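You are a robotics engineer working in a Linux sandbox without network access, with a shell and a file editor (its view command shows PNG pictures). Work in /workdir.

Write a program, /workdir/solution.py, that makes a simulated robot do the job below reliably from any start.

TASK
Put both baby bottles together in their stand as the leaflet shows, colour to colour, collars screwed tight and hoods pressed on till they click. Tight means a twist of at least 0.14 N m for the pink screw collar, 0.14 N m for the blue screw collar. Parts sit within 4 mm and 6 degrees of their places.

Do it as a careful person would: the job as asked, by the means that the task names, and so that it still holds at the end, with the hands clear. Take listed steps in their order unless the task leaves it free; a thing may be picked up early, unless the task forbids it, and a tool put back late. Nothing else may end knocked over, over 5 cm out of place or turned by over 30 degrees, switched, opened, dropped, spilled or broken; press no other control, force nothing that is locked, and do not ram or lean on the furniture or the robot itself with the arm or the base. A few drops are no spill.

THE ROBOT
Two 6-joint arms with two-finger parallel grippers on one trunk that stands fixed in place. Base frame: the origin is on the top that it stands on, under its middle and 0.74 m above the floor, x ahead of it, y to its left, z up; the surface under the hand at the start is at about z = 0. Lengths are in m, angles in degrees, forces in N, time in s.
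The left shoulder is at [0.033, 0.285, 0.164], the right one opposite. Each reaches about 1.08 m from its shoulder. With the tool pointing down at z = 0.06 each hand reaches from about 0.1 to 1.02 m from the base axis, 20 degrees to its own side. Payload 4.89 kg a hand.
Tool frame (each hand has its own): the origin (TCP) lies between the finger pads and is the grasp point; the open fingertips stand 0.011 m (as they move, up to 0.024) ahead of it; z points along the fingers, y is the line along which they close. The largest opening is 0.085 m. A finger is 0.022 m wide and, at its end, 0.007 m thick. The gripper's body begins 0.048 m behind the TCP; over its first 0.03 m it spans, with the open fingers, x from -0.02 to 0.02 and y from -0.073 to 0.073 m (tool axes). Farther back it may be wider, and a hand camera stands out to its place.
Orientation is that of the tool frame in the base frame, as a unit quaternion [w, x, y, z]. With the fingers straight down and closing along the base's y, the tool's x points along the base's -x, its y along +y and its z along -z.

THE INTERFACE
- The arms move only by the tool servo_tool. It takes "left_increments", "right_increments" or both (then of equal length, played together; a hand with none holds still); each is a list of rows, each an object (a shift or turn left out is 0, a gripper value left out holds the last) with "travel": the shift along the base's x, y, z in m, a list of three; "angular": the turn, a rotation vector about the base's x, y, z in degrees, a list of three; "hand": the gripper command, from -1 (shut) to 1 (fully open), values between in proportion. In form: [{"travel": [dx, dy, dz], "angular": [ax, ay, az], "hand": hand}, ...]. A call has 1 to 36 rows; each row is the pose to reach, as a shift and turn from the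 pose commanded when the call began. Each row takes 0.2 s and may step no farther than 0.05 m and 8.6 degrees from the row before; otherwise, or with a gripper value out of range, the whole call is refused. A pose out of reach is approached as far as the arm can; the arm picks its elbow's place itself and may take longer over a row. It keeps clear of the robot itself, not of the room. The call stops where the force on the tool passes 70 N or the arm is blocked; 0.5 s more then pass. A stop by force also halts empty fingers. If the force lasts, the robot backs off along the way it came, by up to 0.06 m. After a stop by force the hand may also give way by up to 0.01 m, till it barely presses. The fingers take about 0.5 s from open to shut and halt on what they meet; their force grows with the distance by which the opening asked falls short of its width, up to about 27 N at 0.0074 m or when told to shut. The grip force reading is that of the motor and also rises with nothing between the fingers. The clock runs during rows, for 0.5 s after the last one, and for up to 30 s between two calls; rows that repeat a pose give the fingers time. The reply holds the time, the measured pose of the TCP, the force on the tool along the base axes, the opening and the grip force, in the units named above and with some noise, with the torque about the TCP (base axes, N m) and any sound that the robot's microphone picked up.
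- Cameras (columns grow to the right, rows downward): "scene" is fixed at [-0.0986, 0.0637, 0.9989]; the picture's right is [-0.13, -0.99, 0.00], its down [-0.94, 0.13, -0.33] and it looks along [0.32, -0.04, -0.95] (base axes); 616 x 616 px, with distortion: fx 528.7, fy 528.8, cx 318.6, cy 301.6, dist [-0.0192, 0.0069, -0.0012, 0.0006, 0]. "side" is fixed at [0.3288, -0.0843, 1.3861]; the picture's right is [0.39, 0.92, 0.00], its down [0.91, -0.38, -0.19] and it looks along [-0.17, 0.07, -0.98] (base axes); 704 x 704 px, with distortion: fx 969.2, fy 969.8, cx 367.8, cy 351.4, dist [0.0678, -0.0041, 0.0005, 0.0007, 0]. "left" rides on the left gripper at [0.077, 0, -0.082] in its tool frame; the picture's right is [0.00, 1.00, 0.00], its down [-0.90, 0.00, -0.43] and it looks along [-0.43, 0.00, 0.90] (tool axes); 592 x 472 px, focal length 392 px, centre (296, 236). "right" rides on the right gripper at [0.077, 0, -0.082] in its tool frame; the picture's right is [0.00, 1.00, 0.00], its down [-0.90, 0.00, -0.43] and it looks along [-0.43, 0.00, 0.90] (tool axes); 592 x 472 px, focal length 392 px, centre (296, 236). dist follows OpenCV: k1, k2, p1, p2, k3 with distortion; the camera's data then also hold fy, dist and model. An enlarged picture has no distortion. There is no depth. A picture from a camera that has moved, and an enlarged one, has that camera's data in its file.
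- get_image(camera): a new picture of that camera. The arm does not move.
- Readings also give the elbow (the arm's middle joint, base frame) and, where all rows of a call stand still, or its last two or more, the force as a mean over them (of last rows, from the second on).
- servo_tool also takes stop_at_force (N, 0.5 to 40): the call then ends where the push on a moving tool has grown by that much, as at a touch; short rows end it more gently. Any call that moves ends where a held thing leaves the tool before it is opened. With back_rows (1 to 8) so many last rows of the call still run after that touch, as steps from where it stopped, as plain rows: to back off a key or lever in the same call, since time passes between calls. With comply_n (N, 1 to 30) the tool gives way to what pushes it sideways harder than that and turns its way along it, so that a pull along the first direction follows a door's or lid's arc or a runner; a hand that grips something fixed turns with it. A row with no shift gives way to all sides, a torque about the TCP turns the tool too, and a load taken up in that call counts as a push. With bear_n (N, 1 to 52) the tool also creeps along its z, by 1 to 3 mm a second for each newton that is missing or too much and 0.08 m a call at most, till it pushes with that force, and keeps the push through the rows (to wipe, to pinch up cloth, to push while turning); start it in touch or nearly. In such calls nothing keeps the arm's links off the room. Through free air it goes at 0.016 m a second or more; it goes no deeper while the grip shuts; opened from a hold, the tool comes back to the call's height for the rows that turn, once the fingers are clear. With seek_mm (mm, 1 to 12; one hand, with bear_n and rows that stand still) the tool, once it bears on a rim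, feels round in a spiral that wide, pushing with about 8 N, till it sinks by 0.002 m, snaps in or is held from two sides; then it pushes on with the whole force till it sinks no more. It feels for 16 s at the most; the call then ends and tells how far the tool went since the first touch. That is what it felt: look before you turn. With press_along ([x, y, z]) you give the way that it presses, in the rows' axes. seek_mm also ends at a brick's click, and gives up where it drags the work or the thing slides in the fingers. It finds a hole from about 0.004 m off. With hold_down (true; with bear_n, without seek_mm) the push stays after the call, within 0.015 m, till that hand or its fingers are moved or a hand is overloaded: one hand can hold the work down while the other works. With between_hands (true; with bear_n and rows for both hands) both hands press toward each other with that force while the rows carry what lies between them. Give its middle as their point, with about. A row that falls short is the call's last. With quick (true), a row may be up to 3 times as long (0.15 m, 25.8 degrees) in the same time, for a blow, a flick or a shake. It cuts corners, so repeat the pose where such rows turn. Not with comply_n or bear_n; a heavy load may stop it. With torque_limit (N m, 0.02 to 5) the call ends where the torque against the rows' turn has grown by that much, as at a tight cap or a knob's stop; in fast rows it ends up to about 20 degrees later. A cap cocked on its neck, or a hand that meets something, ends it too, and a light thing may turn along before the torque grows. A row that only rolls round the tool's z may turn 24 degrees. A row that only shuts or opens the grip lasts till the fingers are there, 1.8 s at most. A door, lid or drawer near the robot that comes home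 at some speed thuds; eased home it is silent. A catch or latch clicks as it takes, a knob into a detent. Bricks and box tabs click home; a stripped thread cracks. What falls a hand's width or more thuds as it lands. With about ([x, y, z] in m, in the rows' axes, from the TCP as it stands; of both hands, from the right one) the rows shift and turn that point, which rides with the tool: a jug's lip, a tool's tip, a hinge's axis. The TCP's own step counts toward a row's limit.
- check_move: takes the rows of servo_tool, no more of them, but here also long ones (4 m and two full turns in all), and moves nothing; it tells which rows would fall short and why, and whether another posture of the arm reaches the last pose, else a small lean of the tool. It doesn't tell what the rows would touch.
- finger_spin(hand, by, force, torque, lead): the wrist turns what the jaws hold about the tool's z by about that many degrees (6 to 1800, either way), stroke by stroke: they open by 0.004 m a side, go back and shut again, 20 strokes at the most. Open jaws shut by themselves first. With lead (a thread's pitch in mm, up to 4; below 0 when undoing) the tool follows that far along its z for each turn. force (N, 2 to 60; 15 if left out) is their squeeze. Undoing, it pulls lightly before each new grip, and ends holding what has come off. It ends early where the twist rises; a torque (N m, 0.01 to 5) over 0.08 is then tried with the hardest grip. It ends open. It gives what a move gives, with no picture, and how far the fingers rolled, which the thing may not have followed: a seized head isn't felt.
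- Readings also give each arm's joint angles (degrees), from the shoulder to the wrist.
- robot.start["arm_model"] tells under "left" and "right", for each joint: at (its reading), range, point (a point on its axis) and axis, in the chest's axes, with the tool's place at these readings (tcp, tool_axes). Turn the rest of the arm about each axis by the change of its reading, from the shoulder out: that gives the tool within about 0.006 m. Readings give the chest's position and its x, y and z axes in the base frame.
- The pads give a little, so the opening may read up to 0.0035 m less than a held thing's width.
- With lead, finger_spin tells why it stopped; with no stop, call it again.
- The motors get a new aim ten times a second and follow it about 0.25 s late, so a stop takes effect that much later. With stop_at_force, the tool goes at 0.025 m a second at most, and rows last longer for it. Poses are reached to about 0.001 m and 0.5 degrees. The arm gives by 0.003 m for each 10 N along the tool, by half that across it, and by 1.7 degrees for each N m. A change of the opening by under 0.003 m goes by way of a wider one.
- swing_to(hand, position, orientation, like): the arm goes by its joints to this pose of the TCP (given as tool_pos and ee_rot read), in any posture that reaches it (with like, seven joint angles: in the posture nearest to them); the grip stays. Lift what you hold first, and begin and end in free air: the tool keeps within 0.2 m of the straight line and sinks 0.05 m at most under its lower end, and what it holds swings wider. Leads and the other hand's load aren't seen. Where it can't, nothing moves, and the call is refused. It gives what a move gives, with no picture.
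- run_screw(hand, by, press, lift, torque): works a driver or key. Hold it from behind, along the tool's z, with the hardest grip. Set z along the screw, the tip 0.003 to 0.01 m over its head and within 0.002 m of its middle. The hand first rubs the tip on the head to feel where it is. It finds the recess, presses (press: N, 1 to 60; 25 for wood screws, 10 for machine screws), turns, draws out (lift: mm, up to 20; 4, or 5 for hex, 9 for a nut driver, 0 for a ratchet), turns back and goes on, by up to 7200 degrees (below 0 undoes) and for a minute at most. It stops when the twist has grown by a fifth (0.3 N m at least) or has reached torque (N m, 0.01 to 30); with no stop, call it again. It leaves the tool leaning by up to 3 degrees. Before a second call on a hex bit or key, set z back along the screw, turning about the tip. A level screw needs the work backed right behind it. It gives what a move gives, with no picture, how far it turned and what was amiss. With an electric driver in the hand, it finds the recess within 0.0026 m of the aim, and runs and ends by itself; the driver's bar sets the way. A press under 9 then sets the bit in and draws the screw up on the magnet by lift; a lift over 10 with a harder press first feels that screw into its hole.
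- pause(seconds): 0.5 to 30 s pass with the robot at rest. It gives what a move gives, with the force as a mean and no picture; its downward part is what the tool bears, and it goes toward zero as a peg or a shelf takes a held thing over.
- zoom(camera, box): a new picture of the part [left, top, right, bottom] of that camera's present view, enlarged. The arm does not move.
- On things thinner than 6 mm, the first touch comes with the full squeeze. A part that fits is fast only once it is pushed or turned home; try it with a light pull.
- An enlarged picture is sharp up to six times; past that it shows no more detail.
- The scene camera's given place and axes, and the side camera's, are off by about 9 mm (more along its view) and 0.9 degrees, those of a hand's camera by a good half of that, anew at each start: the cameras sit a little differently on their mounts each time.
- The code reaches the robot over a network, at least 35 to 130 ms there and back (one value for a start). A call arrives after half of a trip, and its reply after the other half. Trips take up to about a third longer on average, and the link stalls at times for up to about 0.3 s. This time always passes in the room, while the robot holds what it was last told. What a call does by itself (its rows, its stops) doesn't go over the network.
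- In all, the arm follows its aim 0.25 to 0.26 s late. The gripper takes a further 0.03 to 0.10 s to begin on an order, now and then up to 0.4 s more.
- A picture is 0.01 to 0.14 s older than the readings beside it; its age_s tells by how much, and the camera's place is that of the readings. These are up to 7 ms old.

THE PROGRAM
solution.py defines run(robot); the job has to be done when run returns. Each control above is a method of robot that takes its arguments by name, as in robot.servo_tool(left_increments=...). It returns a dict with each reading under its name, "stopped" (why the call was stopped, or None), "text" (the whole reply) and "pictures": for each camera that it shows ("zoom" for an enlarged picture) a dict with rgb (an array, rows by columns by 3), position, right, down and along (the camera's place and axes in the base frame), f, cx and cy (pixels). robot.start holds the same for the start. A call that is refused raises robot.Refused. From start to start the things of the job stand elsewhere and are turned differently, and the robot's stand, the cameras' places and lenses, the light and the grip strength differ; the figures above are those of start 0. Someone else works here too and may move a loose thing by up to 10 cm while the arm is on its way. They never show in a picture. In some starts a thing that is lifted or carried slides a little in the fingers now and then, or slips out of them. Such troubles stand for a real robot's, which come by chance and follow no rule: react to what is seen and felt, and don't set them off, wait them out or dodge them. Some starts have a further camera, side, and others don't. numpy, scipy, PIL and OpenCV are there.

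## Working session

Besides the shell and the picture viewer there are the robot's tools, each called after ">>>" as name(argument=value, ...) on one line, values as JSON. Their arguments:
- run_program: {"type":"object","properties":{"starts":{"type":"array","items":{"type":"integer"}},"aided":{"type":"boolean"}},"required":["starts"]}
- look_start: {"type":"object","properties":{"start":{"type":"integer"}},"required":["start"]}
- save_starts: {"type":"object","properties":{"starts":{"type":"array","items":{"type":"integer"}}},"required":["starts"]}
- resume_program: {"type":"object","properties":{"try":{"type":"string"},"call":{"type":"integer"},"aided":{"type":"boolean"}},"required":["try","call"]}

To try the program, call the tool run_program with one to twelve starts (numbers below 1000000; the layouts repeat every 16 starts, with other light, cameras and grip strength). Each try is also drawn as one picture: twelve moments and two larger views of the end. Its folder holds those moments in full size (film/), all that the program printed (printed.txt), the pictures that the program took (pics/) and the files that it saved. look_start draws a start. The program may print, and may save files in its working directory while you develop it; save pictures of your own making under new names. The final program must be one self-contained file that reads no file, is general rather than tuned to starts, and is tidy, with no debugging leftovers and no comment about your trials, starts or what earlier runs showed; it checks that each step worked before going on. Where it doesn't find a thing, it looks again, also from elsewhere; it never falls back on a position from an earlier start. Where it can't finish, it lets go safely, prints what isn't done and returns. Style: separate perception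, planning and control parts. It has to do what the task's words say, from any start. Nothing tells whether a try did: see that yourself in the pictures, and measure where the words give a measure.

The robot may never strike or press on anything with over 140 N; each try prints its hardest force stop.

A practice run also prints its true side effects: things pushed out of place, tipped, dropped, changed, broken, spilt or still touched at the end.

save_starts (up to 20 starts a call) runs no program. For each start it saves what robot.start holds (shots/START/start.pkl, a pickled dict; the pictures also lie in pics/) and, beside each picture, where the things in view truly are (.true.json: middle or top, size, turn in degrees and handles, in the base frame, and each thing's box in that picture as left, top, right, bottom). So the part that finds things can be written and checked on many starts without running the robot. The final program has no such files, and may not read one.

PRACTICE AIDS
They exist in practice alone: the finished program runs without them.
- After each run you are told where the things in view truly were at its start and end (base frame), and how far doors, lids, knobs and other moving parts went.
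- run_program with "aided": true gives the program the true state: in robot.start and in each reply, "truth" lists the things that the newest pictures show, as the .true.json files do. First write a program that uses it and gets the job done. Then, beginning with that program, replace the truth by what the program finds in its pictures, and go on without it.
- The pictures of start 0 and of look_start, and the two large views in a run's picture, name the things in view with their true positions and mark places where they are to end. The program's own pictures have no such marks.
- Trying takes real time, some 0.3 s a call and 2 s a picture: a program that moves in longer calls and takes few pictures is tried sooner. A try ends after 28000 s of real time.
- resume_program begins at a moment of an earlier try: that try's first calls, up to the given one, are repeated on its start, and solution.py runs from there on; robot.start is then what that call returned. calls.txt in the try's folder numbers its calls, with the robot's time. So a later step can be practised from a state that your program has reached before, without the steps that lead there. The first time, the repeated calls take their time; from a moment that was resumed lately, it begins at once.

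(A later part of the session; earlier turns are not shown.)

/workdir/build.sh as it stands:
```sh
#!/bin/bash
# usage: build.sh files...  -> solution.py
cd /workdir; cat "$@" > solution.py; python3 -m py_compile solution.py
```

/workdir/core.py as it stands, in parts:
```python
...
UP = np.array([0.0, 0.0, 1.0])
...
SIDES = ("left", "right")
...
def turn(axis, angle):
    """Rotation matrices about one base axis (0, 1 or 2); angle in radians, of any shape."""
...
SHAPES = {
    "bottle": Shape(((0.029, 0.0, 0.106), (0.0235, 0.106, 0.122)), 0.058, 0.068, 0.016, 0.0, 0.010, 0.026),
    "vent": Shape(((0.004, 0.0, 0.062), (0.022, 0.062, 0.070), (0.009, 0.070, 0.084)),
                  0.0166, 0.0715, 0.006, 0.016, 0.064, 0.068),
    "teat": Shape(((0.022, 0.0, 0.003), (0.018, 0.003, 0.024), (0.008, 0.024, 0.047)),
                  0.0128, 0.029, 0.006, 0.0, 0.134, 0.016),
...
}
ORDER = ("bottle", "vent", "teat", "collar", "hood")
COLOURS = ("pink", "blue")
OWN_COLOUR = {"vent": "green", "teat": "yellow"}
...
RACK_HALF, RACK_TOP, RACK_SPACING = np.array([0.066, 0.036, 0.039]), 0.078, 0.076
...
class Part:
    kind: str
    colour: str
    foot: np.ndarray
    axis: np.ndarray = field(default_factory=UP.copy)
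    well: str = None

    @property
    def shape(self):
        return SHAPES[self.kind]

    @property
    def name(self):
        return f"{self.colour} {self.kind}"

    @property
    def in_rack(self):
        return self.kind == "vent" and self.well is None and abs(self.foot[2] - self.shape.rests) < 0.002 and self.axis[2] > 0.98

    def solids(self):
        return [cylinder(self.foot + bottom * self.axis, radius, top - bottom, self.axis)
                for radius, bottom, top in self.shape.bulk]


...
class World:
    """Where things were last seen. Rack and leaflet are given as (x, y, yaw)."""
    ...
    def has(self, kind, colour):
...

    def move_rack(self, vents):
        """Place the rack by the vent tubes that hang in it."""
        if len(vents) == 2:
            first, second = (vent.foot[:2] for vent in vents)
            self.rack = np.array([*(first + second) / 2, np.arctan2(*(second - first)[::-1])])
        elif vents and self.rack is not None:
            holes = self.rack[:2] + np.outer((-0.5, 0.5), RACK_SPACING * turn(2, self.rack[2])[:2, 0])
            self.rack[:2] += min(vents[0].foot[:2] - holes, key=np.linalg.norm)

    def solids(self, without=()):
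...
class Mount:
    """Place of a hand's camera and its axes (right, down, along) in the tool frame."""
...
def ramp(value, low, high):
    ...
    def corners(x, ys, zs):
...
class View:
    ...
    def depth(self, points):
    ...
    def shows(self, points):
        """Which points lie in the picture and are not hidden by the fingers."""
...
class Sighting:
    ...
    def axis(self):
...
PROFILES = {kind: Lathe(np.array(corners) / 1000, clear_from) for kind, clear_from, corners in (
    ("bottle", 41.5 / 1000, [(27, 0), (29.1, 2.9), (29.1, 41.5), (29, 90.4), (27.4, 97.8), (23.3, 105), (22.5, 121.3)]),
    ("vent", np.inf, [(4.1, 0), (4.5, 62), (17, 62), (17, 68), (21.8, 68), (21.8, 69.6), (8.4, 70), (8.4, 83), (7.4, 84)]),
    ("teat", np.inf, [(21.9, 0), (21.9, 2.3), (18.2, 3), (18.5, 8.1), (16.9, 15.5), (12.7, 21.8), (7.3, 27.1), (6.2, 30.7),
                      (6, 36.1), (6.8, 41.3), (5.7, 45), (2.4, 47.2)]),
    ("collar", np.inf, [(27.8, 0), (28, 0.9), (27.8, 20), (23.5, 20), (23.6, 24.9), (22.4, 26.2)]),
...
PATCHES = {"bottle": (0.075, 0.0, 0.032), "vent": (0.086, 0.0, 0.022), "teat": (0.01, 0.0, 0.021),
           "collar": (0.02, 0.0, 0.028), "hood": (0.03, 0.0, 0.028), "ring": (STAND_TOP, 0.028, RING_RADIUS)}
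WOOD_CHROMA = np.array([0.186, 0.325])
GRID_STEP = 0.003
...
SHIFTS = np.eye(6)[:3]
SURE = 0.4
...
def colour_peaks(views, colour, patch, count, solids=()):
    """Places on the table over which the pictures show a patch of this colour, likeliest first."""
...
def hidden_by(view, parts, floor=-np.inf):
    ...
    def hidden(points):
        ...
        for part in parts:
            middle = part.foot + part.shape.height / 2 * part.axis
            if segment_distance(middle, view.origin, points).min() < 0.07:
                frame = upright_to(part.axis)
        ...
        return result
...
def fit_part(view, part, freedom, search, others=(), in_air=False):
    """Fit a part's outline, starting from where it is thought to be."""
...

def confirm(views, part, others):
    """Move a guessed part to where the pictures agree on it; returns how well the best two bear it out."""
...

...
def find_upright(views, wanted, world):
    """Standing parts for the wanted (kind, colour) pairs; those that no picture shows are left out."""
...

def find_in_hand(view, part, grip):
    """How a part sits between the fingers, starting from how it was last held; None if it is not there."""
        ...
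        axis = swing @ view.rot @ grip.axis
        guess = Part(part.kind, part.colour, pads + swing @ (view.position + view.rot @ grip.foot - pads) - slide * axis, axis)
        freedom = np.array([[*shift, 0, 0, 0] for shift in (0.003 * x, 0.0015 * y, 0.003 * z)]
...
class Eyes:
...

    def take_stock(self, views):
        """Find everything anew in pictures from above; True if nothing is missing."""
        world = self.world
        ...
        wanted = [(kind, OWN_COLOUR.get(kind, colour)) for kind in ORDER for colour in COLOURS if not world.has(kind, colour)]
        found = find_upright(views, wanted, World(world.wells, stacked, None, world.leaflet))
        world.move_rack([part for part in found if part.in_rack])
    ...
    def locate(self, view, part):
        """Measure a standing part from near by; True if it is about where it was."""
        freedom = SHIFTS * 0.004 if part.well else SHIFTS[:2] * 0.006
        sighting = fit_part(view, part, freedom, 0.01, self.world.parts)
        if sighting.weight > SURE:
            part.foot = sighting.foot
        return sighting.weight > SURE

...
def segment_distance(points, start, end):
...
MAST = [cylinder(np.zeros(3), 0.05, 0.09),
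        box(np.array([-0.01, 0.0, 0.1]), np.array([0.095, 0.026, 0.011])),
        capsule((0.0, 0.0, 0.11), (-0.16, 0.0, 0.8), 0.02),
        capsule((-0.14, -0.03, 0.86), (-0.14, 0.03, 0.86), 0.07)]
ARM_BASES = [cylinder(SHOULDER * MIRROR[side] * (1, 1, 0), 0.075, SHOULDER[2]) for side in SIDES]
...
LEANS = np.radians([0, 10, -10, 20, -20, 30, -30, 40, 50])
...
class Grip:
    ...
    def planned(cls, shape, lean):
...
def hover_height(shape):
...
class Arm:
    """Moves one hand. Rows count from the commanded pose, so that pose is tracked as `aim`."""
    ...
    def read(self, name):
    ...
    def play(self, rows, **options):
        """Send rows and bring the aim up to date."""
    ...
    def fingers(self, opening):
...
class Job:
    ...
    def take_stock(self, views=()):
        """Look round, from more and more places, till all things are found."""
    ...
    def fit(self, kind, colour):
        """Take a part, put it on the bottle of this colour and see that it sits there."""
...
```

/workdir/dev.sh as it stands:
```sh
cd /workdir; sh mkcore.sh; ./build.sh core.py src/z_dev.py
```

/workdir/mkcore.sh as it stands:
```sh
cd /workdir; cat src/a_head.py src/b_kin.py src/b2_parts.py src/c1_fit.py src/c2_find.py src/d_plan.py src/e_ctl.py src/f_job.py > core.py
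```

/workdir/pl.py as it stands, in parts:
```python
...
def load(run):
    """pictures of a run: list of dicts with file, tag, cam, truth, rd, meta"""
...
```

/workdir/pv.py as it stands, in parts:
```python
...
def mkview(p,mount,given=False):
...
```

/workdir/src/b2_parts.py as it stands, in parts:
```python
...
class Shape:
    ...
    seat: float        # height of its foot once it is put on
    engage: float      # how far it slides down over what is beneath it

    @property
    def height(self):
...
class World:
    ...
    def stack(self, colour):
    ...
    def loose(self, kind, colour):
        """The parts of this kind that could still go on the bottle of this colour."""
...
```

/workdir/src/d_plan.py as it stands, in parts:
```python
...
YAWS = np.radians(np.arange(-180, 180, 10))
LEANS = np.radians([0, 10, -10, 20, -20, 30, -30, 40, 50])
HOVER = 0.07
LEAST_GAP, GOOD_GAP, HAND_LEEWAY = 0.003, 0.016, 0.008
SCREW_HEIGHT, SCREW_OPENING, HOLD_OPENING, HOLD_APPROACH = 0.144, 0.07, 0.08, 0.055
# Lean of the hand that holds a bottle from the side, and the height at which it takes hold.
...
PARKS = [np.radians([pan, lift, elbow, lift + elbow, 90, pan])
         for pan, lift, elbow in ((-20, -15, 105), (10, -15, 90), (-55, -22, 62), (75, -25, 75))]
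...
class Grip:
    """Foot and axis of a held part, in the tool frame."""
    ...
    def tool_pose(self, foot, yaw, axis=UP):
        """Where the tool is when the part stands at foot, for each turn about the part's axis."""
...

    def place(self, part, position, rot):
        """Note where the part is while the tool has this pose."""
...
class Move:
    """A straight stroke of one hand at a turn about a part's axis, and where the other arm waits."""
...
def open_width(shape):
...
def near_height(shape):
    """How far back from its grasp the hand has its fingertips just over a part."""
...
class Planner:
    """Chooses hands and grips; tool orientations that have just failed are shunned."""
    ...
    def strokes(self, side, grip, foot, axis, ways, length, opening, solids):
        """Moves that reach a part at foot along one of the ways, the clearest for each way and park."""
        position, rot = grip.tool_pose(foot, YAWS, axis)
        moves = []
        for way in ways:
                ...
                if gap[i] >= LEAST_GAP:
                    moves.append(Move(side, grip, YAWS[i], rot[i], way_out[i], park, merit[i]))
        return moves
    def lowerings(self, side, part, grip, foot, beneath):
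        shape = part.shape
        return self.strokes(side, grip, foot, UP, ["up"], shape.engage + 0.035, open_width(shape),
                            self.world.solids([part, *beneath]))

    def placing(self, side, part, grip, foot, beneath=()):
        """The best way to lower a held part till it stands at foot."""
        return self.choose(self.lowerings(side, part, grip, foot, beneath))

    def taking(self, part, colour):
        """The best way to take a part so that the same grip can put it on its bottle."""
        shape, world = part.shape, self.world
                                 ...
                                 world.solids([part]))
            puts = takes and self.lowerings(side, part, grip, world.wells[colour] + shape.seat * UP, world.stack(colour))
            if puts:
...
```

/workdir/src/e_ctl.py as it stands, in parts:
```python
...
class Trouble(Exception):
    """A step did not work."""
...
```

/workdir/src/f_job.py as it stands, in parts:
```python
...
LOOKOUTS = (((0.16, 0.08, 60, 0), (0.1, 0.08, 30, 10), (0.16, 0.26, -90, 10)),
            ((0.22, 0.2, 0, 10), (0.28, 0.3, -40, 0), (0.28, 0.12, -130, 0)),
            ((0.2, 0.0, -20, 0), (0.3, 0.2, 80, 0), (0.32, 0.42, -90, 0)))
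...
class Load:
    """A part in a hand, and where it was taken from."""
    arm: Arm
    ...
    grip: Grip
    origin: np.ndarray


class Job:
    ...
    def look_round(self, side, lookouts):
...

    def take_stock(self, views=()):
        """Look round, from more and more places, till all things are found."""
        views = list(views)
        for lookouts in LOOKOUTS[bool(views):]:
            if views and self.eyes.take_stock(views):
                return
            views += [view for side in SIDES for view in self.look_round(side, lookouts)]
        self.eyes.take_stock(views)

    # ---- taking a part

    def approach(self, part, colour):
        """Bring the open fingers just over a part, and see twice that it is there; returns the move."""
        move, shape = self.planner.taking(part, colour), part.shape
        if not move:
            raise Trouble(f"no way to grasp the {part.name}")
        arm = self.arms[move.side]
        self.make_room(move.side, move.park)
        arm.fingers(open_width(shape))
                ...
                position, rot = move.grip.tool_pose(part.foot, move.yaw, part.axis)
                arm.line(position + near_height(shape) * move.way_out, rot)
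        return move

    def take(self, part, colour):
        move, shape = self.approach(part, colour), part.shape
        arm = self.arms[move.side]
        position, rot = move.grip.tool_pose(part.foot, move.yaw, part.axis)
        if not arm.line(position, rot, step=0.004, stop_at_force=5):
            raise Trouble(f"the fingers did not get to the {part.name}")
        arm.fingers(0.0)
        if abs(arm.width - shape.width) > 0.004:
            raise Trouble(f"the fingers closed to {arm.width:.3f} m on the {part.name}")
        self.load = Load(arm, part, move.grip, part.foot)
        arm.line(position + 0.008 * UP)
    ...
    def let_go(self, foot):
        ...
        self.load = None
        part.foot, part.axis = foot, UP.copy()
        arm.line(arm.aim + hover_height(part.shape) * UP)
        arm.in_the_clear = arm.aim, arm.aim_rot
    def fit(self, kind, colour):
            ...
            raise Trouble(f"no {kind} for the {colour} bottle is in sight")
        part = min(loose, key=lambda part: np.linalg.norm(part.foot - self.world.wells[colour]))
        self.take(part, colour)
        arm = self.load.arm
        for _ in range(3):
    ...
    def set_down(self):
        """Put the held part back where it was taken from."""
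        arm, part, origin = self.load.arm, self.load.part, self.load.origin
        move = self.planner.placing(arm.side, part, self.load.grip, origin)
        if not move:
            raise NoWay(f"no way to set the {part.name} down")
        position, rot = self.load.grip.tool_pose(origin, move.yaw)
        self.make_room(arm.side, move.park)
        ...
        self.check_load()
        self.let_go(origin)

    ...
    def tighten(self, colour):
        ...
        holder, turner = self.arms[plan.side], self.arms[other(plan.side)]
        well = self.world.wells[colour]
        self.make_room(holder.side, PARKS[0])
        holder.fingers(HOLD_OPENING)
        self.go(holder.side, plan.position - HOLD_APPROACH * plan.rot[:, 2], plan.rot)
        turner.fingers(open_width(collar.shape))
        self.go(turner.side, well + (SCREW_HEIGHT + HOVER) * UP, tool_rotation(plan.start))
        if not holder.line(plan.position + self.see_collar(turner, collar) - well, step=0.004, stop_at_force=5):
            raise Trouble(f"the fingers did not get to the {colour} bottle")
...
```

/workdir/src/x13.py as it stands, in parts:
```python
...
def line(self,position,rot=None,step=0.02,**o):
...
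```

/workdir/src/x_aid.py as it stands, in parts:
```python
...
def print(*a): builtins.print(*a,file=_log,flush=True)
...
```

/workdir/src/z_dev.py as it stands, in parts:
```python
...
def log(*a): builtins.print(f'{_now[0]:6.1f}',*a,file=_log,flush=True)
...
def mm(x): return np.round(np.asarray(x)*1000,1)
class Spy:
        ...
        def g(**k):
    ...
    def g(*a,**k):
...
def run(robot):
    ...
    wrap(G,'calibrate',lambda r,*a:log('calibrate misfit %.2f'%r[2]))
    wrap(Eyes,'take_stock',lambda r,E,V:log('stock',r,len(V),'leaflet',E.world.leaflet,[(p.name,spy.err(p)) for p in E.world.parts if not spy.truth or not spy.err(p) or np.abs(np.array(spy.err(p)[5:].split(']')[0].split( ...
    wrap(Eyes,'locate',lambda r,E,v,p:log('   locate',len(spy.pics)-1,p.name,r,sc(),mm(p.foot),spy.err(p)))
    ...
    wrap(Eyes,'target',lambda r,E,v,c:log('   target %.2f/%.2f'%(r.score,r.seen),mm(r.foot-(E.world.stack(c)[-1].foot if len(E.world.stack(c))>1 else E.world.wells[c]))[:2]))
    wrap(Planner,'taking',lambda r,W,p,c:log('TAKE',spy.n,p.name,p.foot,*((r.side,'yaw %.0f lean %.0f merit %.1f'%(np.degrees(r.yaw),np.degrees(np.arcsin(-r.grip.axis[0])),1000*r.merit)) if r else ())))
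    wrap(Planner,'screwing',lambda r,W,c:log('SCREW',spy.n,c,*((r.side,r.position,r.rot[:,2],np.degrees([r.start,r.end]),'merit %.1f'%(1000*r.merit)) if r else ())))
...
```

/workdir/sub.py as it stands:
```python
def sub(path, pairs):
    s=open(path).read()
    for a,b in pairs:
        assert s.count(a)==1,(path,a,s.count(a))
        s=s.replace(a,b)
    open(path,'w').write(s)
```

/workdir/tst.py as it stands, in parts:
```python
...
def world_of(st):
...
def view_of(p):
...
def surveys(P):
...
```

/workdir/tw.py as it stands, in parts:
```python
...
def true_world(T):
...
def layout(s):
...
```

View /workdir/view/a.png

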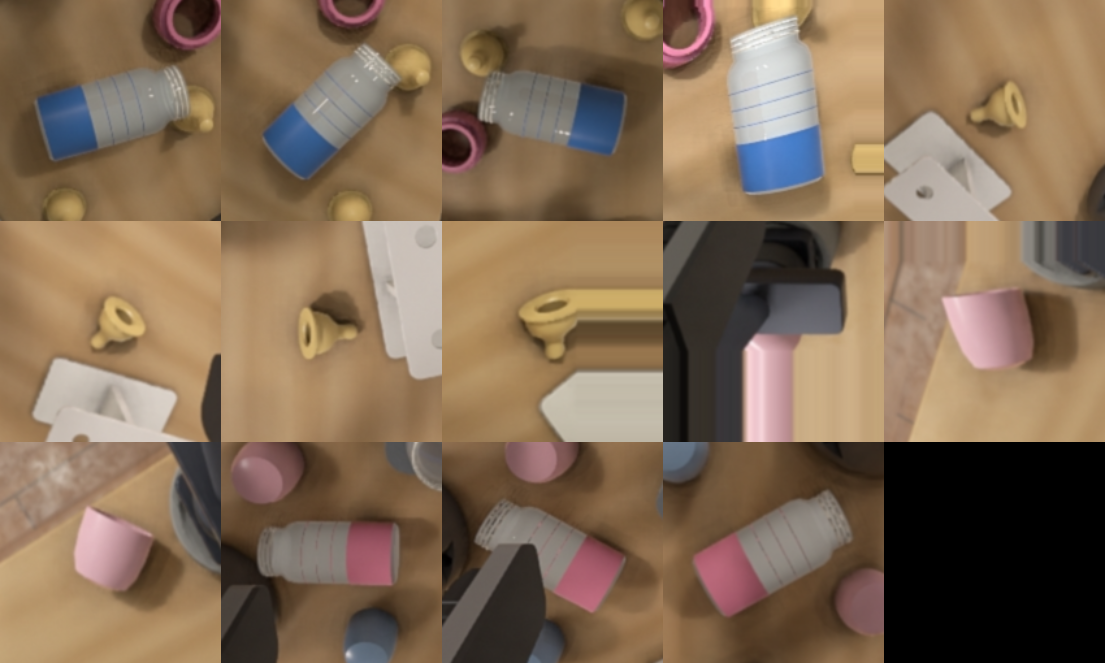

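```bash
cd /workdir && python3 - <<'EOF'
from sub import sub
sub('src/b2_parts.py',[
('''ORDER = ("bottle",''','''# The nipple of a fallen teat lies too low for the fingers, so it is taken by its flange.
FALLEN_SHAPES = {**SHAPES, "teat": replace(SHAPES["teat"], width=0.044, floor=-0.009, bite=0.008)}
ORDER = ("bottle",'''),
('''    well: str = None

    @property
    def shape(self):
        return SHAPES[self.kind]
''','''    well: str = None
    fallen: bool = False

    @property
    def shape(self):
        return (FALLEN_SHAPES if self.fallen else SHAPES)[self.kind]

    @property
    def middle(self):
        return self.foot + self.shape.height / 2 * self.axis
'''),
('''        return self.kind == "vent" and self.well is None and abs(self.foot[2] - self.shape.rests) < 0.002 and self.axis[2] > 0.98
''','''        return self.kind == "vent" and not (self.well or self.fallen) and abs(self.foot[2] - self.shape.rests) < 0.002
'''),
('''    def move_rack(self, vents):''','''    def rack_holes(self):
        x, y, yaw = self.rack
        return np.array([x, y, 0.0]) + np.outer((-0.5, 0.5), RACK_SPACING * turn(2, yaw)[:, 0])

    def move_rack(self, vents):'''),
('''            holes = self.rack[:2] + np.outer((-0.5, 0.5), RACK_SPACING * turn(2, self.rack[2])[:2, 0])
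            self.rack[:2] += min(vents[0].foot[:2] - holes, key=np.linalg.norm)
''','''            self.rack[:2] += min(vents[0].foot - self.rack_holes(), key=np.linalg.norm)[:2]
'''),
])
s=open('src/c2_find.py').read()
i=s.index('def confirm('); j=s.index('def find_in_hand(')
s=s[:i]+'''def play_on_table(part, size):
    """The motions that are open to a part on the table: two shifts and, if it has fallen over, a turn."""
    spin = size / part.shape.height * 2 * UP
    return np.vstack([SHIFTS[:2] * size] + part.fallen * [[*np.cross(spin, part.foot - part.middle), *spin]])


def confirm(views, part, others):
    """Move a guessed part to where the pictures agree on it; returns how well the best two bear it out."""
    def sightings(size, search):
        fits = [fit_part(view, part, play_on_table(part, size), search, others) for view in views if view.shows(part.middle)]
        return sorted(fits, key=lambda fit: -fit.weight)

    rough = sightings(0.01, 0.015)[:2]
    if not rough or rough[0].weight < SURE:
        return 0.0
    part.foot, part.axis = np.average([(fit.foot, fit.axis) for fit in rough], 0, [fit.weight ** 4 for fit in rough])
    fine = sightings(0.0005, 0.0)
    return sum(fit.weight for fit in fine[:2]) / 2 * ramp(max([fit.coloured for fit in fine], default=0), 0.2, 0.5)


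def standing_guesses(views, kind, colour, solids):
    shade, count = ("pale", 14) if kind == "bottle" else (colour, 5)
    return [Part(kind, colour, seed + SHAPES[kind].rests * UP) for seed in colour_peaks(views, shade, PATCHES[kind], count, solids)]


def fallen_guesses(views, kind, colour, solids):
    """For each patch of its colour, the way that a part would best lie there."""
    tilt, patch_along = np.radians(LYING[kind][0]), LYING[kind][1]
    level = np.max(PROFILES[kind].corners @ (np.sin(tilt), -np.cos(tilt)))
    axes = turn(2, np.radians(np.arange(0, 360, 30))) @ turn(1, tilt) @ UP
    guesses = []
    for seed in colour_peaks(views, colour, (level, 0.0, 0.02), 5, solids):
        view = max(views, key=lambda view: view.shows(seed + 0.03 * axes).mean() - 0.1 * view.depth(seed))
        parts = [Part(kind, colour, seed + level * UP - patch_along * axis * (1, 1, 0), axis, fallen=True) for axis in axes]
        best = max((fit_part(view, part, play_on_table(part, 0.01), 0.012) for part in parts), key=lambda fit: fit.weight)
        guesses.append(Part(kind, colour, best.foot, best.axis, fallen=True))
    return guesses


def find_parts(views, wanted, world, guessers):
    """Parts for the wanted (kind, colour) pairs, no two in one place; those that no picture shows are left out."""
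    solids = world.solids() + MAST + ARM_BASES
    guesses = [(confirm(views, guess, world.parts), guess) for name in dict.fromkeys(wanted)
               for guesser in guessers for guess in guesser(views, *name, solids)]
    places, table, scores = [], {}, np.zeros((len(wanted), len(guesses)))
    for score, guess in sorted(guesses, key=lambda pair: -pair[0]):
        place = next((i for i, middle in enumerate(places) if np.linalg.norm((guess.middle - middle)[:2]) < 0.035), len(places))
        places[place:place + 1] = places[place:place + 1] or [guess.middle]
        for row, name in enumerate(wanted):
            if name == (guess.kind, guess.colour) and score > max(0.75 * SURE, scores[row, place]):
                scores[row, place], table[row, place] = score, guess
    return [table[cell] for cell in zip(*linear_sum_assignment(-scores ** 2)) if cell in table]


'''+s[j:]
open('src/c2_find.py','w').write(s)
sub('src/c2_find.py',[
('''WOOD_CHROMA =''','''# How each kind lies once it has fallen over: the tilt of its axis, and how far along it its colour shows most.
LYING = {"bottle": (90, 0.02), "vent": (75, 0.066), "teat": (111, 0.012), "collar": (90, 0.013), "hood": (96, 0.025)}
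WOOD_CHROMA ='''),
('''            middle = part.foot + part.shape.height / 2 * part.axis
            if segment_distance(middle, view.origin''','''            if segment_distance(part.middle, view.origin'''),
('''    def take_stock(self, views):
        """Find everything anew in pictures from above; True if nothing is missing."""''','''    def take_stock(self, views, guessers):
        """Find everything anew in pictures from above; True if nothing is missing."""'''),
('find_upright(views, wanted, World(world.wells, stacked, None, world.leaflet))','find_parts(views, wanted, World(world.wells, stacked, None, world.leaflet), guessers)'),
('''        """Measure a standing part from near by; True if it is about where it was."""
        freedom = SHIFTS * 0.004 if part.well else SHIFTS[:2] * 0.006
''','''        """Measure a part from near by; True if it is about where it was."""
        freedom = SHIFTS * 0.004 if part.well else play_on_table(part, 0.006)
'''),
('''            part.foot = sighting.foot
        return sighting.weight''','''            part.foot, part.axis = sighting.foot, sighting.axis
        return sighting.weight'''),
('guess = Part(part.kind, part.colour, pads + swing @ (view.position + view.rot @ grip.foot - pads) - slide * axis, axis)','guess = replace(part, foot=pads + swing @ (view.position + view.rot @ grip.foot - pads) - slide * axis, axis=axis)'),
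])
EOF
sh mkcore.sh; cat > tfall.py <<'EOF'
from tst import *
import core
KIND={'baby':'bottle','vent':'vent','teat':'teat','collar':'collar','hood':'hood'}
def kind(n): return next((v for a,v in KIND.items() if a in n),None)
def test(run,G):
    V=[view_of(p) for p in G]; W=world_of(G[0]['state']); T=G[-1]['truth']; t0=time.process_time()
    stacked=[p for p in W.parts if p.well]
    wanted=[(k,OWN_COLOUR.get(k,c)) for k in ORDER for c in COLOURS if not W.has(k,c)]
    S=[]; cf=core.confirm
    def spy(v,g,o): r=cf(v,g,o); S.append((r,g)); return r
    core.confirm=spy; F=find_parts(V,wanted,World(W.wells,stacked,None,W.leaflet),[standing_guesses,fallen_guesses]); core.confirm=cf
    def err(f):
        t=min((t for t in T if kind(t['name'])==f.kind and (f.colour not in COLOURS or f.colour in t['name'])),key=lambda t:np.linalg.norm(t['centre']-f.middle)); return 1000*np.linalg.norm(t['centre']-f.middle),t['tilt']
    d=lambda r,g:f"{g.name}{'*' if g.fallen else ''} {r:.2f} e{err(g)[0]:.0f}"
    print(run[5:],G[0]['n'],len(F),'/',len(wanted),'%.0fs'%(time.process_time()-t0),[d(r,g) for r,g in S if g in F and (g.fallen or err(g)[0]>4 or r<0.5)],'| rivals',[d(r,g) for r,g in sorted(S,key=lambda x:-x[0]) if g not in F and (err(g)[0]>6 or g.fallen!=(err(g)[1]>30))][:3],flush=True)
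if __name__=='__main__':
    for run in sys.argv[1:]:
        A=list(surveys(load(run)))[1:]
        for G in A[-2:]: test(run,G[:6])
EOF
python3 tfall.py runs/022_start5[01345]
```

```text
022_start50 273 9 / 9 11s ['blue bottle* 0.90 e1'] | rivals ['pink collar 0.82 e395', 'pink hood 0.79 e393', 'pink hood* 0.75 e9']
022_start50 330 9 / 9 10s ['blue bottle* 0.90 e1'] | rivals ['pink collar 0.86 e394', 'pink hood 0.83 e393', 'blue hood 0.77 e206']
022_start51 326 6 / 6 7s ['yellow teat* 0.81 e1'] | rivals ['pink collar 0.91 e368', 'blue hood 0.87 e352', 'pink hood 0.75 e365']
022_start51 351 6 / 6 7s ['yellow teat* 0.80 e1'] | rivals ['blue hood 0.87 e352', 'pink collar 0.80 e367', 'pink hood 0.72 e365']
022_start53 744 1 / 1 1s ['pink hood* 0.90 e0'] | rivals ['pink hood 0.59 e3']
022_start53 767 1 / 1 1s ['pink hood* 0.90 e1'] | rivals ['pink hood 0.61 e2']
022_start54 262 9 / 9 11s ['blue bottle* 0.42 e79'] | rivals ['blue hood 0.88 e284', 'pink hood 0.83 e357', 'pink collar 0.76 e358']
022_start54 316 9 / 9 11s ['blue bottle* 0.91 e1'] | rivals ['blue hood 0.89 e283', 'pink hood 0.86 e358', 'pink collar 0.76 e358']
022_start55 339 9 / 9 10s ['pink bottle* 0.95 e0'] | rivals ['blue hood 0.86 e330', 'pink collar 0.77 e422', 'pink hood* 0.68 e1']
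022_start55 393 9 / 9 10s ['pink bottle* 0.94 e1'] | rivals ['blue hood 0.81 e330', 'pink collar 0.75 e423', 'pink hood* 0.66 e1']
```

```bash
cd /workdir && cat > tmar.py <<'EOF'
from tfall import *
import glob
def first(run):
    P=load(run); G=list(surveys(P))[0]; nxt=P[len(G):]
    st={s:next(p['state'] for p in nxt if p['cam']==s) for s in SIDES}
    V=[]
    for s in SIDES:
        for p in [p for p in G if p['cam']==s][:3]:
            v=mkview(p,Mount(*st[s]['mount'])); v.cast=st[s]['cast']; V.append(v)
    return V,true_world(G[-1]['truth'])
if __name__=='__main__':
  R=[]
  for run in sorted(glob.glob('runs/02[01]_*')):
    V,T=first(run); out=[]
    for c in COLOURS:
        row=[]
        for true in ('collar','hood'):
            p=[p for p in T.parts if p.name==f'{c} {true}'][0]
            for k in (true,{'collar':'hood','hood':'collar'}[true]):
                g=Part(k,c,p.foot*(1,1,0)); s=confirm(V,g,[])
                F=[fit_part(v,g,SHIFTS[:2]*0.0005,0.0) for v in V if v.shows(g.middle)]
                m=np.average([f.score for f in F],weights=[f.seen+1e-6 for f in F])
                row.append((s,m,len(F)))
        R.append(row)
  R=np.array(R); np.set_printoptions(precision=2)
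  for j,name in enumerate(('best2','mean')):
    print(name,'collar place margin',np.sort(R[:,0,j]-R[:,1,j])[:8],'hood place',np.sort(R[:,2,j]-R[:,3,j])[:8],'sum',np.sort(R[:,0,j]-R[:,1,j]+R[:,2,j]-R[:,3,j])[:8],'true min',R[:,[0,2],j].min(0))
  print(R[:,:,2].min(0))
EOF
python3 tmar.py
```

```text
best2 collar place margin [0.05 0.07 0.07 0.09 0.1  0.1  0.11 0.11] hood place [0.1  0.11 0.11 0.12 0.13 0.13 0.14 0.16] sum [0.19 0.23 0.26 0.28 0.29 0.31 0.32 0.32] true min [0.89 0.7 ]
mean collar place margin [0.09 0.11 0.11 0.11 0.12 0.12 0.12 0.13] hood place [0.1  0.11 0.11 0.13 0.17 0.18 0.19 0.2 ] sum [0.3  0.32 0.33 0.34 0.35 0.35 0.37 0.38] true min [0.68 0.68]
[2. 2. 2. 2.]
```

```bash
cd /workdir && python3 - <<'EOF'
from tfall import *
for G in list(surveys(load('runs/022_start54')))[1:]:
    G=G[:6]; V=[view_of(p) for p in G]; W=world_of(G[0]['state']); t=[t for t in G[-1]['truth'] if 'blue baby' in t['name']][0]
    sol=World(W.wells,[p for p in W.parts if p.well],None,W.leaflet).solids()+MAST+ARM_BASES
    print(G[0]['n'],t['centre'],colour_peaks(V,'blue',(0.029,0,0.02),5,sol)[:,:2].ravel())
    for g in fallen_guesses(V,'bottle','blue',sol):
        if np.linalg.norm(g.middle-t['centre'])<0.1: print('   ',g.middle,g.axis,'%.2f'%confirm(V,g,[]))
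EOF
```

```text
50 [0.186, 0.184, 0.061] [ 0.255 -0.291  0.171  0.162  0.042 -0.12  -0.075 -0.42  -0.06   0.417]
    [0.205 0.21  0.029] [0.586 0.81  0.   ] 0.00
100 [0.113, 0.242, 0.029] [ 0.132  0.213  0.255 -0.291  0.042 -0.12  -0.072 -0.417 -0.045  0.414]
    [0.175 0.193 0.029] [ 0.79  -0.613  0.   ] 0.42
154 [0.113, 0.242, 0.029] [ 0.132  0.213  0.246 -0.282  0.039 -0.12  -0.075 -0.42  -0.042  0.414]
    [0.105 0.243 0.029] [-0.899  0.439  0.   ] 0.91
208 [0.113, 0.242, 0.029] [ 0.135  0.21   0.255 -0.291  0.042 -0.12  -0.075 -0.42  -0.054  0.414]
    [0.173 0.193 0.029] [ 0.781 -0.625  0.   ] 0.42
262 [0.113, 0.242, 0.029] [ 0.132  0.213  0.255 -0.291  0.042 -0.12  -0.072 -0.417 -0.06   0.417]
    [0.175 0.193 0.029] [ 0.793 -0.61   0.   ] 0.42
316 [0.113, 0.242, 0.029] [ 0.135  0.213  0.246 -0.282  0.147  0.231  0.042 -0.12  -0.075 -0.42 ]
    [0.106 0.243 0.029] [-0.887  0.462  0.   ] 0.91
    [0.112 0.243 0.029] [-0.785  0.619  0.   ] 0.91
```

```bash
cd /workdir && python3 - <<'EOF'
from sub import sub
sub('src/b2_parts.py',[('floor=-0.009','floor=-0.008')])
sub('src/c2_find.py',[
('''        view = max(views, key=lambda view: view.shows(seed + 0.03 * axes).mean() - 0.1 * view.depth(seed))
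        parts = [Part(kind, colour, seed + level * UP - patch_along * axis * (1, 1, 0), axis, fallen=True) for axis in axes]
        best = max((fit_part(view, part, play_on_table(part, 0.01), 0.012) for part in parts), key=lambda fit: fit.weight)
        guesses.append(Part(kind, colour, best.foot, best.axis, fallen=True))
''','''        parts = [Part(kind, colour, seed + level * UP - patch_along * axis * (1, 1, 0), axis, fallen=True) for axis in axes]
        for view in sorted(views, key=lambda view: view.shows(np.array([part.middle for part in parts])).sum())[-2:]:
            best = max((fit_part(view, part, play_on_table(part, 0.01), 0.012) for part in parts), key=lambda fit: fit.weight)
            guesses.append(Part(kind, colour, best.foot, best.axis, fallen=True))
'''),
('"""For each patch of its colour, the way that a part would best lie there."""','"""For each patch of its colour, the ways that a part would best lie there."""'),
('def find_parts(views, wanted, world, guessers):','def find_parts(views, wanted, world, fallen_too):'),
('''    guesses = [(confirm(views, guess, world.parts), guess) for name in dict.fromkeys(wanted)
               for guesser in guessers for guess in guesser(views, *name, solids)]
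''','''    guessers = [(standing_guesses, 1.0)] + fallen_too * [(fallen_guesses, 0.85)]
    guesses = [(trust * confirm(views, guess, world.parts), guess) for name in dict.fromkeys(wanted)
               for guesser, trust in guessers for guess in guesser(views, *name, solids)]
'''),
('def take_stock(self, views, guessers):','def take_stock(self, views, fallen_too):'),
('world.leaflet), guessers)','world.leaflet), fallen_too)'),
])
sub('src/d_plan.py',[
('[0, 10, -10, 20, -20, 30, -30, 40, 50]','[0, 10, -10, 20, -20, 30, -30, 40, -40, 50, -50, 60, -60]'),
('''        position, rot = grip.tool_pose(foot, YAWS, axis)
''','''        yaws = YAWS + np.arctan2(axis[1], axis[0])
        position, rot = grip.tool_pose(foot, yaws, axis)
'''),
('Move(side, grip, YAWS[i]','Move(side, grip, yaws[i]'),
('''        return self.strokes(side, grip, foot, UP, ["up"], shape.engage + 0.035, open_width(shape),
                            self.world.solids([part, *beneath]))
''','''        foot = foot + max(0.0, 0.002 - shape.floor) * UP
        return self.strokes(side, grip, foot, UP, ["up"], shape.engage + 0.035, open_width(shape),
                            self.world.solids([part, *beneath]))
'''),
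('''    def taking(self, part, colour):
        """The best way to take a part so that the same grip can put it on its bottle."""''','''    def spot_for(self, part):
        """Where to stand up a fallen part: in a free hole of the rack, or where the table has room near by."""
        world = self.world
        if part.kind == "vent" and world.rack is not None:
            spots, solids = world.rack_holes(), [solid for vent in world.parts if vent.in_rack for solid in vent.solids()]
        else:
            spots, solids = STANDING_ROOM, world.solids([part])
        room = np.min([solid(spots + 0.02 * UP) for solid in solids + MAST + ARM_BASES], 0)
        return spots[np.argmax(np.minimum(room, 0.11) - 0.1 * np.linalg.norm(spots - part.middle, axis=1))] + part.shape.rests * UP

    def taking(self, part, foot, beneath):
        """The best way to take a part so that the same grip can stand it at foot."""'''),
('self.lowerings(side, part, grip, world.wells[colour] + shape.seat * UP, world.stack(colour))','self.lowerings(side, part, grip, foot, beneath)'),
('''HOVER = 0.07
''','''HOVER = 0.07
STANDING_ROOM = np.mgrid[0.1:0.42:0.02, -0.42:0.43:0.02, 0:1].reshape(3, -1).T
'''),
])
sub('src/f_job.py',[
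('''    """A part in a hand, and where it was taken from."""''','''    """A part in a hand, and where on the table it can be set down."""'''),
('''    origin: np.ndarray
''','''    spot: np.ndarray
'''),
('''    def take_stock(self, views=()):
        """Look round, from more and more places, till all things are found."""
        views = list(views)
        for lookouts in LOOKOUTS[bool(views):]:
            if views and self.eyes.take_stock(views):
                return
            views += [view for side in SIDES for view in self.look_round(side, lookouts)]
        self.eyes.take_stock(views)
''','''    def take_stock(self, views=()):
        """Look round, from more and more places, till all things are found."""
        if views and self.eyes.take_stock(views, fallen_too=False):
            return
        for lookouts in LOOKOUTS[bool(views):]:
            views = [*views, *(view for side in SIDES for view in self.look_round(side, lookouts))]
            if views and self.eyes.take_stock(views, fallen_too=True):
                return
'''),
('''    def approach(self, part, colour):
        """Bring the open fingers just over a part, and see twice that it is there; returns the move."""
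        move, shape = self.planner.taking(part, colour), part.shape
        if not move:
            raise Trouble(f"no way to grasp the {part.name}")
        arm = self.arms[move.side]
''','''    def approach(self, part, move):
        """Bring the open fingers just over a part, and see twice that it is there."""
        arm, shape = self.arms[move.side], part.shape
'''),
('''                arm.line(position + near_height(shape) * move.way_out, rot)
        return move

    def take(self, part, colour):
        move, shape = self.approach(part, colour), part.shape
        arm = self.arms[move.side]
''','''                arm.line(position + near_height(shape) * move.way_out, rot)

    def take(self, part, destination, beneath=()):
        """Grasp and lift a part, in a way that lets the hand stand it at its destination."""
        move = self.planner.taking(part, destination, beneath)
        if not move:
            raise Trouble(f"no way to grasp the {part.name}")
        self.approach(part, move)
        arm, shape = self.arms[move.side], part.shape
'''),
('Load(arm, part, move.grip, part.foot)','Load(arm, part, move.grip, destination if part.fallen else part.foot)'),
('''        part.foot, part.axis = foot, UP.copy()
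''','''        part.foot, part.axis, part.fallen = foot, UP.copy(), False
'''),
('''        part = min(loose, key=lambda part: np.linalg.norm(part.foot - self.world.wells[colour]))
        self.take(part, colour)
''','''        well = self.world.wells[colour]
        part = min(loose, key=lambda part: (not part.fallen, np.linalg.norm(part.foot - well)))
        if part.fallen:
            self.take(part, self.planner.spot_for(part))
            self.set_down()
        self.take(part, well + part.shape.seat * UP, self.world.stack(colour))
'''),
('''        """Put the held part back where it was taken from."""
        arm, part, origin = self.load.arm, self.load.part, self.load.origin
        move = self.planner.placing(arm.side, part, self.load.grip, origin)''','''        """Stand the held part on its spot."""
        arm, part, spot = self.load.arm, self.load.part, self.load.spot
        move = self.planner.placing(arm.side, part, self.load.grip, spot)'''),
('tool_pose(origin, move.yaw)','tool_pose(spot, move.yaw)'),
('self.let_go(origin)','self.let_go(spot)'),
])
sub('src/z_dev.py',[("lambda r,W,p,c:log('TAKE',spy.n,p.name,p.foot","lambda r,W,p,c,b:log('TAKE',spy.n,p.name+'*'*p.fallen,p.foot"),("lambda r,E,V:log('stock'","lambda r,E,V,**k:log('stock'")])
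sub('tfall.py',[('[standing_guesses,fallen_guesses]','True')])
EOF
sh mkcore.sh; python3 tfall.py runs/022_start5[034]; cat > feas5.py <<'EOF'
from tw import *
import time,sys,collections
np.set_printoptions(precision=3,suppress=True,linewidth=200)
rng=np.random.default_rng(1); R=collections.defaultdict(list)
for s in range(0,16):
  for k in ORDER:
    W=layout(s); PL=Planner(W,{a:type('A',(),dict(joints=PARKS[0])) for a in SIDES})
    for q in W.parts: q.foot[2]=q.shape.rests
    for kk in ORDER[:ORDER.index(k)]:
        for c in COLOURS:
            p=W.loose(kk,c)[0]; p.foot=W.wells[c]+p.shape.seat*UP; p.well=c
    p=W.loose(k,COLOURS[s%2])[0]; home=p.foot*(1,1,0); tilt=np.radians(LYING[k][0]); lev=np.max(PROFILES[k].corners@(np.sin(tilt),-np.cos(tilt)))
    for _ in range(100):
        h=rng.uniform(0,2*np.pi); p.axis=turn(2,h)@turn(1,tilt)@UP; p.fallen=True
        p.foot=home+lev*UP+(0.03*turn(2,h)[:,0] if k=='bottle' else np.r_[rng.normal(size=2)*0.05,0])
        pts=p.foot+np.linspace(0,p.shape.height,5)[:,None]*p.axis
        if min(f(pts).min() for f in W.solids([p])+MAST+ARM_BASES)>0.028: break
    spot=PL.spot_for(p); m=PL.taking(p,spot,())
    R[k].append(f"{m.side[0]}{np.degrees(np.arcsin(-m.grip.axis[0])):.0f}:{m.merit*1000:.0f}" if m else 'NONE(%.0f)'%np.degrees(h))
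for k in R: print(k,*R[k])
EOF
time python3 feas5.py
```

```text
022_start50 273 9 / 9 18s ['blue bottle* 0.90 e1'] | rivals ['pink collar 0.82 e395', 'pink hood 0.79 e393', 'blue hood 0.74 e205']
022_start50 330 9 / 9 17s ['blue bottle* 0.91 e1'] | rivals ['pink collar 0.86 e394', 'pink hood 0.83 e393', 'blue hood 0.77 e206']
022_start53 744 1 / 1 1s ['pink hood* 0.90 e0'] | rivals ['pink hood 0.59 e3']
022_start53 767 1 / 1 1s ['pink hood* 0.90 e1'] | rivals ['pink hood 0.61 e2']
022_start54 262 9 / 9 18s ['blue bottle* 0.90 e1'] | rivals ['blue hood 0.88 e284', 'pink hood 0.83 e357', 'pink collar 0.76 e358']
022_start54 316 9 / 9 18s ['blue bottle* 0.91 e1'] | rivals ['blue hood 0.89 e283', 'pink hood 0.86 e358', 'pink collar 0.76 e358']
bottle r50:5 NONE(221) r40:3 l30:13 r60:-1 NONE(46) NONE(17) l30:5 NONE(79) NONE(72) r60:-11 l50:-5 NONE(218) NONE(86) NONE(70) NONE(110)
vent l30:13 l40:-1 l-60:0 l20:15 l-40:10 l30:3 l50:6 l30:12 r20:-6 l-50:6 l20:15 NONE(4) l-60:1 l-60:1 l-30:13 l40:9
teat NONE(346) NONE(174) NONE(26) NONE(140) NONE(218) NONE(24) NONE(77) NONE(322) NONE(181) NONE(134) NONE(166) NONE(350) NONE(45) NONE(214) NONE(332) NONE(131)
collar r-50:-5 NONE(212) NONE(251) NONE(250) r-50:-5 NONE(50) l40:7 r-50:-5 r-60:-18 l-50:-2 r40:4 r30:13 NONE(122) NONE(41) r-50:-1 NONE(283)
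hood NONE(42) NONE(238) r-50:2 NONE(142) NONE(161) r-50:5 NONE(300) r40:9 NONE(1) r-50:1 r40:5 r-50:4 NONE(110) r40:4 NONE(120) r40:9
real	1m6.022s
user	1m5.947s
sys	0m0.252s
```

```bash
cd /workdir && python3 - <<'EOF'
from sub import sub
sub('src/b2_parts.py',[
('''    engage: float      # how far it slides down over what is beneath it
''','''    engage: float      # how far it slides down over what is beneath it
    slant: float = 0   # the tilt, in degrees, at which it may be let go to settle on its foot
'''),
('''# The nipple of a fallen teat lies too low for the fingers, so it is taken by its flange.
FALLEN_SHAPES = {**SHAPES, "teat": replace(SHAPES["teat"], width=0.044, floor=-0.008, bite=0.008)}
''','''# For standing up what has fallen over. A lying teat's nipple is too low for the fingers: they take its flange.
FALLEN_SHAPES = {**SHAPES,
                 "teat": replace(SHAPES["teat"], width=0.044, floor=-0.006, bite=0.008, slant=35),
                 "collar": replace(SHAPES["collar"], floor=0.001, slant=35),
                 "hood": replace(SHAPES["hood"], floor=0.01, slant=20)}
''')])
sub('src/d_plan.py',[
('50, -50, 60, -60]','50, 60, 70, 80, 90]'),
('''    def place(self, part, position, rot):''','''    def slanted(self, shape):
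        """A grip that stands the part on its rim, as far aslant as it may be, so that the tool leans less."""
        pivot = np.cross(self.axis, -UP)
        slant = min(np.radians(shape.slant), np.arccos(np.clip(-self.axis[2], -1, 1)))
        axis = Rotation.from_rotvec(slant * pivot / (np.linalg.norm(pivot) + 1e-9)).apply(self.axis)
        return Grip(self.foot - shape.radius * np.sin(slant) * axis, axis)

    def place(self, part, position, rot):'''),
('''        foot = foot + max(0.0, 0.002 - shape.floor) * UP
        return self.strokes(side, grip, foot,''','''        return self.strokes(side, grip.slanted(shape), foot,'''),
])
sub('src/f_job.py',[('self.load.grip.tool_pose(spot, move.yaw)','move.grip.tool_pose(spot, move.yaw)')])
EOF
sh mkcore.sh; sed -i 's/np.degrees(np.arcsin(-m.grip.axis\[0\]))/np.degrees(np.arctan2(-m.grip.axis[0],-m.grip.axis[2]))/' feas5.py; time python3 feas5.py
```

```text
bottle r-80:-10 l-90:-31 r40:3 l30:13 r-80:-11 NONE(46) NONE(17) l30:5 NONE(79) NONE(72) r-60:-12 l-60:-7 NONE(218) NONE(86) NONE(70) NONE(110)
vent l30:13 l40:-1 l-60:0 l20:15 l-40:10 l30:3 l-50:5 l30:12 r20:-6 l-50:6 l20:15 l-80:-19 l-60:1 l-60:1 l-30:13 l40:9
teat l-70:-8 r-70:-14 r-80:-17 l-70:-4 l-70:-5 r-80:-22 NONE(77) l-70:-19 l-70:-4 l-90:-20 NONE(166) r-70:-21 NONE(45) l-80:-15 l-70:-16 NONE(131)
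collar r-50:-3 NONE(212) l-90:-18 l-70:-10 l-70:-3 r-80:-15 l40:9 r-60:0 l-50:-9 l-50:-1 r40:4 r-50:1 l-80:-11 r-80:-14 r-50:-1 l-80:-18
hood r-70:-5 NONE(238) r-50:1 l-70:-19 NONE(161) r-50:4 NONE(300) r40:10 NONE(1) r-50:2 r40:8 r-50:3 r-80:-11 r40:3 NONE(120) r40:10
real	1m7.145s
user	1m7.102s
sys	0m0.220s
```

```bash
cd /workdir && cat >> feas5.py <<'EOF'
EOF
python3 - <<'EOF'
s=open('feas5.py').read()
s=s.replace("    R[k].append(","""    if not m and len(sys.argv)>1:
        o=[]
        for side in SIDES:
            for lean in LEANS:
                g=Grip.planned(p.shape,lean); a=bool(PL.strokes(side,g,p.foot,p.axis,['up','back'],hover_height(p.shape),open_width(p.shape),W.solids([p]))); b=bool(PL.lowerings(side,p,g,spot,()))
                o.append((side,round(np.degrees(lean)),a,b))
        print(s,k,p.middle[:2],'h %.0f'%np.degrees(h),'spot',spot[:2],*[f"{sd[0]}: take {[l for x,l,a,b in o if a and x==sd]} put<= {max([l for x,l,a,b in o if b and x==sd],default=None)}" for sd in SIDES])
    R[k].append(""")
open('feas5.py','w').write(s)
EOF
python3 feas5.py 1 | head -20
```

```text
1 collar [ 0.008 -0.087] h 212 spot [ 0.26 -0.24] l: take [] put<= 80 r: take [] put<= 90
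1 hood [ 0.236 -0.384] h 238 spot [ 0.24 -0.38] l: take [90] put<= 60 r: take [] put<= 80
4 hood [ 0.196 -0.459] h 161 spot [ 0.16 -0.26] l: take [] put<= 80 r: take [] put<= 80
5 bottle [0.138 0.193] h 46 spot [0.28 0.4 ] l: take [] put<= 90 r: take [] put<= 50
6 bottle [ 0.44  -0.185] h 17 spot [ 0.4  -0.24] l: take [] put<= 80 r: take [] put<= 90
6 teat [-0.028  0.249] h 77 spot [0.1  0.22] l: take [] put<= 90 r: take [] put<= 90
6 hood [ 0.123 -0.282] h 300 spot [ 0.12 -0.26] l: take [90] put<= 80 r: take [] put<= 80
8 bottle [ 0.284 -0.159] h 79 spot [ 0.3  -0.36] l: take [] put<= 60 r: take [] put<= 90
8 hood [ 0.111 -0.309] h 1 spot [ 0.18 -0.28] l: take [] put<= 80 r: take [] put<= 80
9 bottle [0.169 0.282] h 72 spot [0.26 0.42] l: take [] put<= 90 r: take [] put<= 50
10 teat [0.08  0.307] h 166 spot [0.26 0.42] l: take [] put<= 90 r: take [] put<= 80
12 bottle [ 0.232 -0.28 ] h 218 spot [ 0.24 -0.42] l: take [] put<= 60 r: take [] put<= 90
12 teat [-0.023  0.291] h 45 spot [0.1 0.2] l: take [] put<= 90 r: take [] put<= 90
13 bottle [0.162 0.264] h 86 spot [0.24 0.38] l: take [] put<= 90 r: take [] put<= 70
14 bottle [ 0.303 -0.119] h 70 spot [ 0.28 -0.18] l: take [] put<= 70 r: take [] put<= 90
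14 hood [ 0.198 -0.371] h 120 spot [ 0.24 -0.38] l: take [70, 80, 90] put<= 60 r: take [90] put<= 80
15 bottle [0.112 0.257] h 110 spot [0.26 0.4 ] l: take [] put<= 90 r: take [] put<= 50
15 teat [0.028 0.285] h 131 spot [0.26 0.4 ] l: take [] put<= 90 r: take [] put<= 80
bottle r-80:-10 l-90:-31 r40:3 l30:13 r-80:-11 NONE(46) NONE(17) l30:5 NONE(79) NONE(72) r-60:-12 l-60:-7 NONE(218) NONE(86) NONE(70) NONE(110)
vent l30:13 l40:-1 l-60:0 l20:15 l-40:10 l30:3 l-50:5 l30:12 r20:-6 l-50:6 l20:15 l-80:-19 l-60:1 l-60:1 l-30:13 l40:9
```

```bash
cd /workdir && sed -i 's/50, 60, 70, 80, 90\]/50, -50, 60, -60, 70, -70, 80, 90]/' src/d_plan.py && cat > src/x13.py <<'EOF'

_line=Arm.line; _dropped=set(); _rng=np.random.default_rng()
def line(self,position,rot=None,step=0.02,**o):
    J=self.robot.job
    if sys._getframe(1).f_code.co_name in('take','g') and J.load and J.load.arm is self and position[2]-self.aim[2]>0.04 and not o and not J.load.part.well:
        p=J.load.part
        if p.kind not in _dropped and p.foot[2]<0.03:
            _dropped.add(p.kind); _line(self,position,rot,step)
            if p.kind=='vent':
                d=turn(2,J.world.rack[2])[:,1]; _line(self,self.aim-np.sign(d[0])*d*0.06)
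            else:
                _line(self,self.aim,Rotation.from_rotvec(self.rot[:,1]*(0.4 if p.kind=='bottle' else 0.6)*_rng.choice([-1,1])).as_matrix()@self.rot)
            self.fingers(self.width+0.012); log('DROP',p.name,mm(p.foot)); self.play([{}]*5); self.fingers(0.0); return True
    return _line(self,position,rot,step,**o)
Arm.line=line
EOF
sed -i 's/np.degrees(np.arcsin(-r.grip.axis\[0\]))/np.degrees(np.arctan2(r.grip.axis[0],-r.grip.axis[2]))/' src/z_dev.py; sh mkcore.sh; ./build.sh core.py src/z_dev.py src/x13.py
```

```text
(no output)
```

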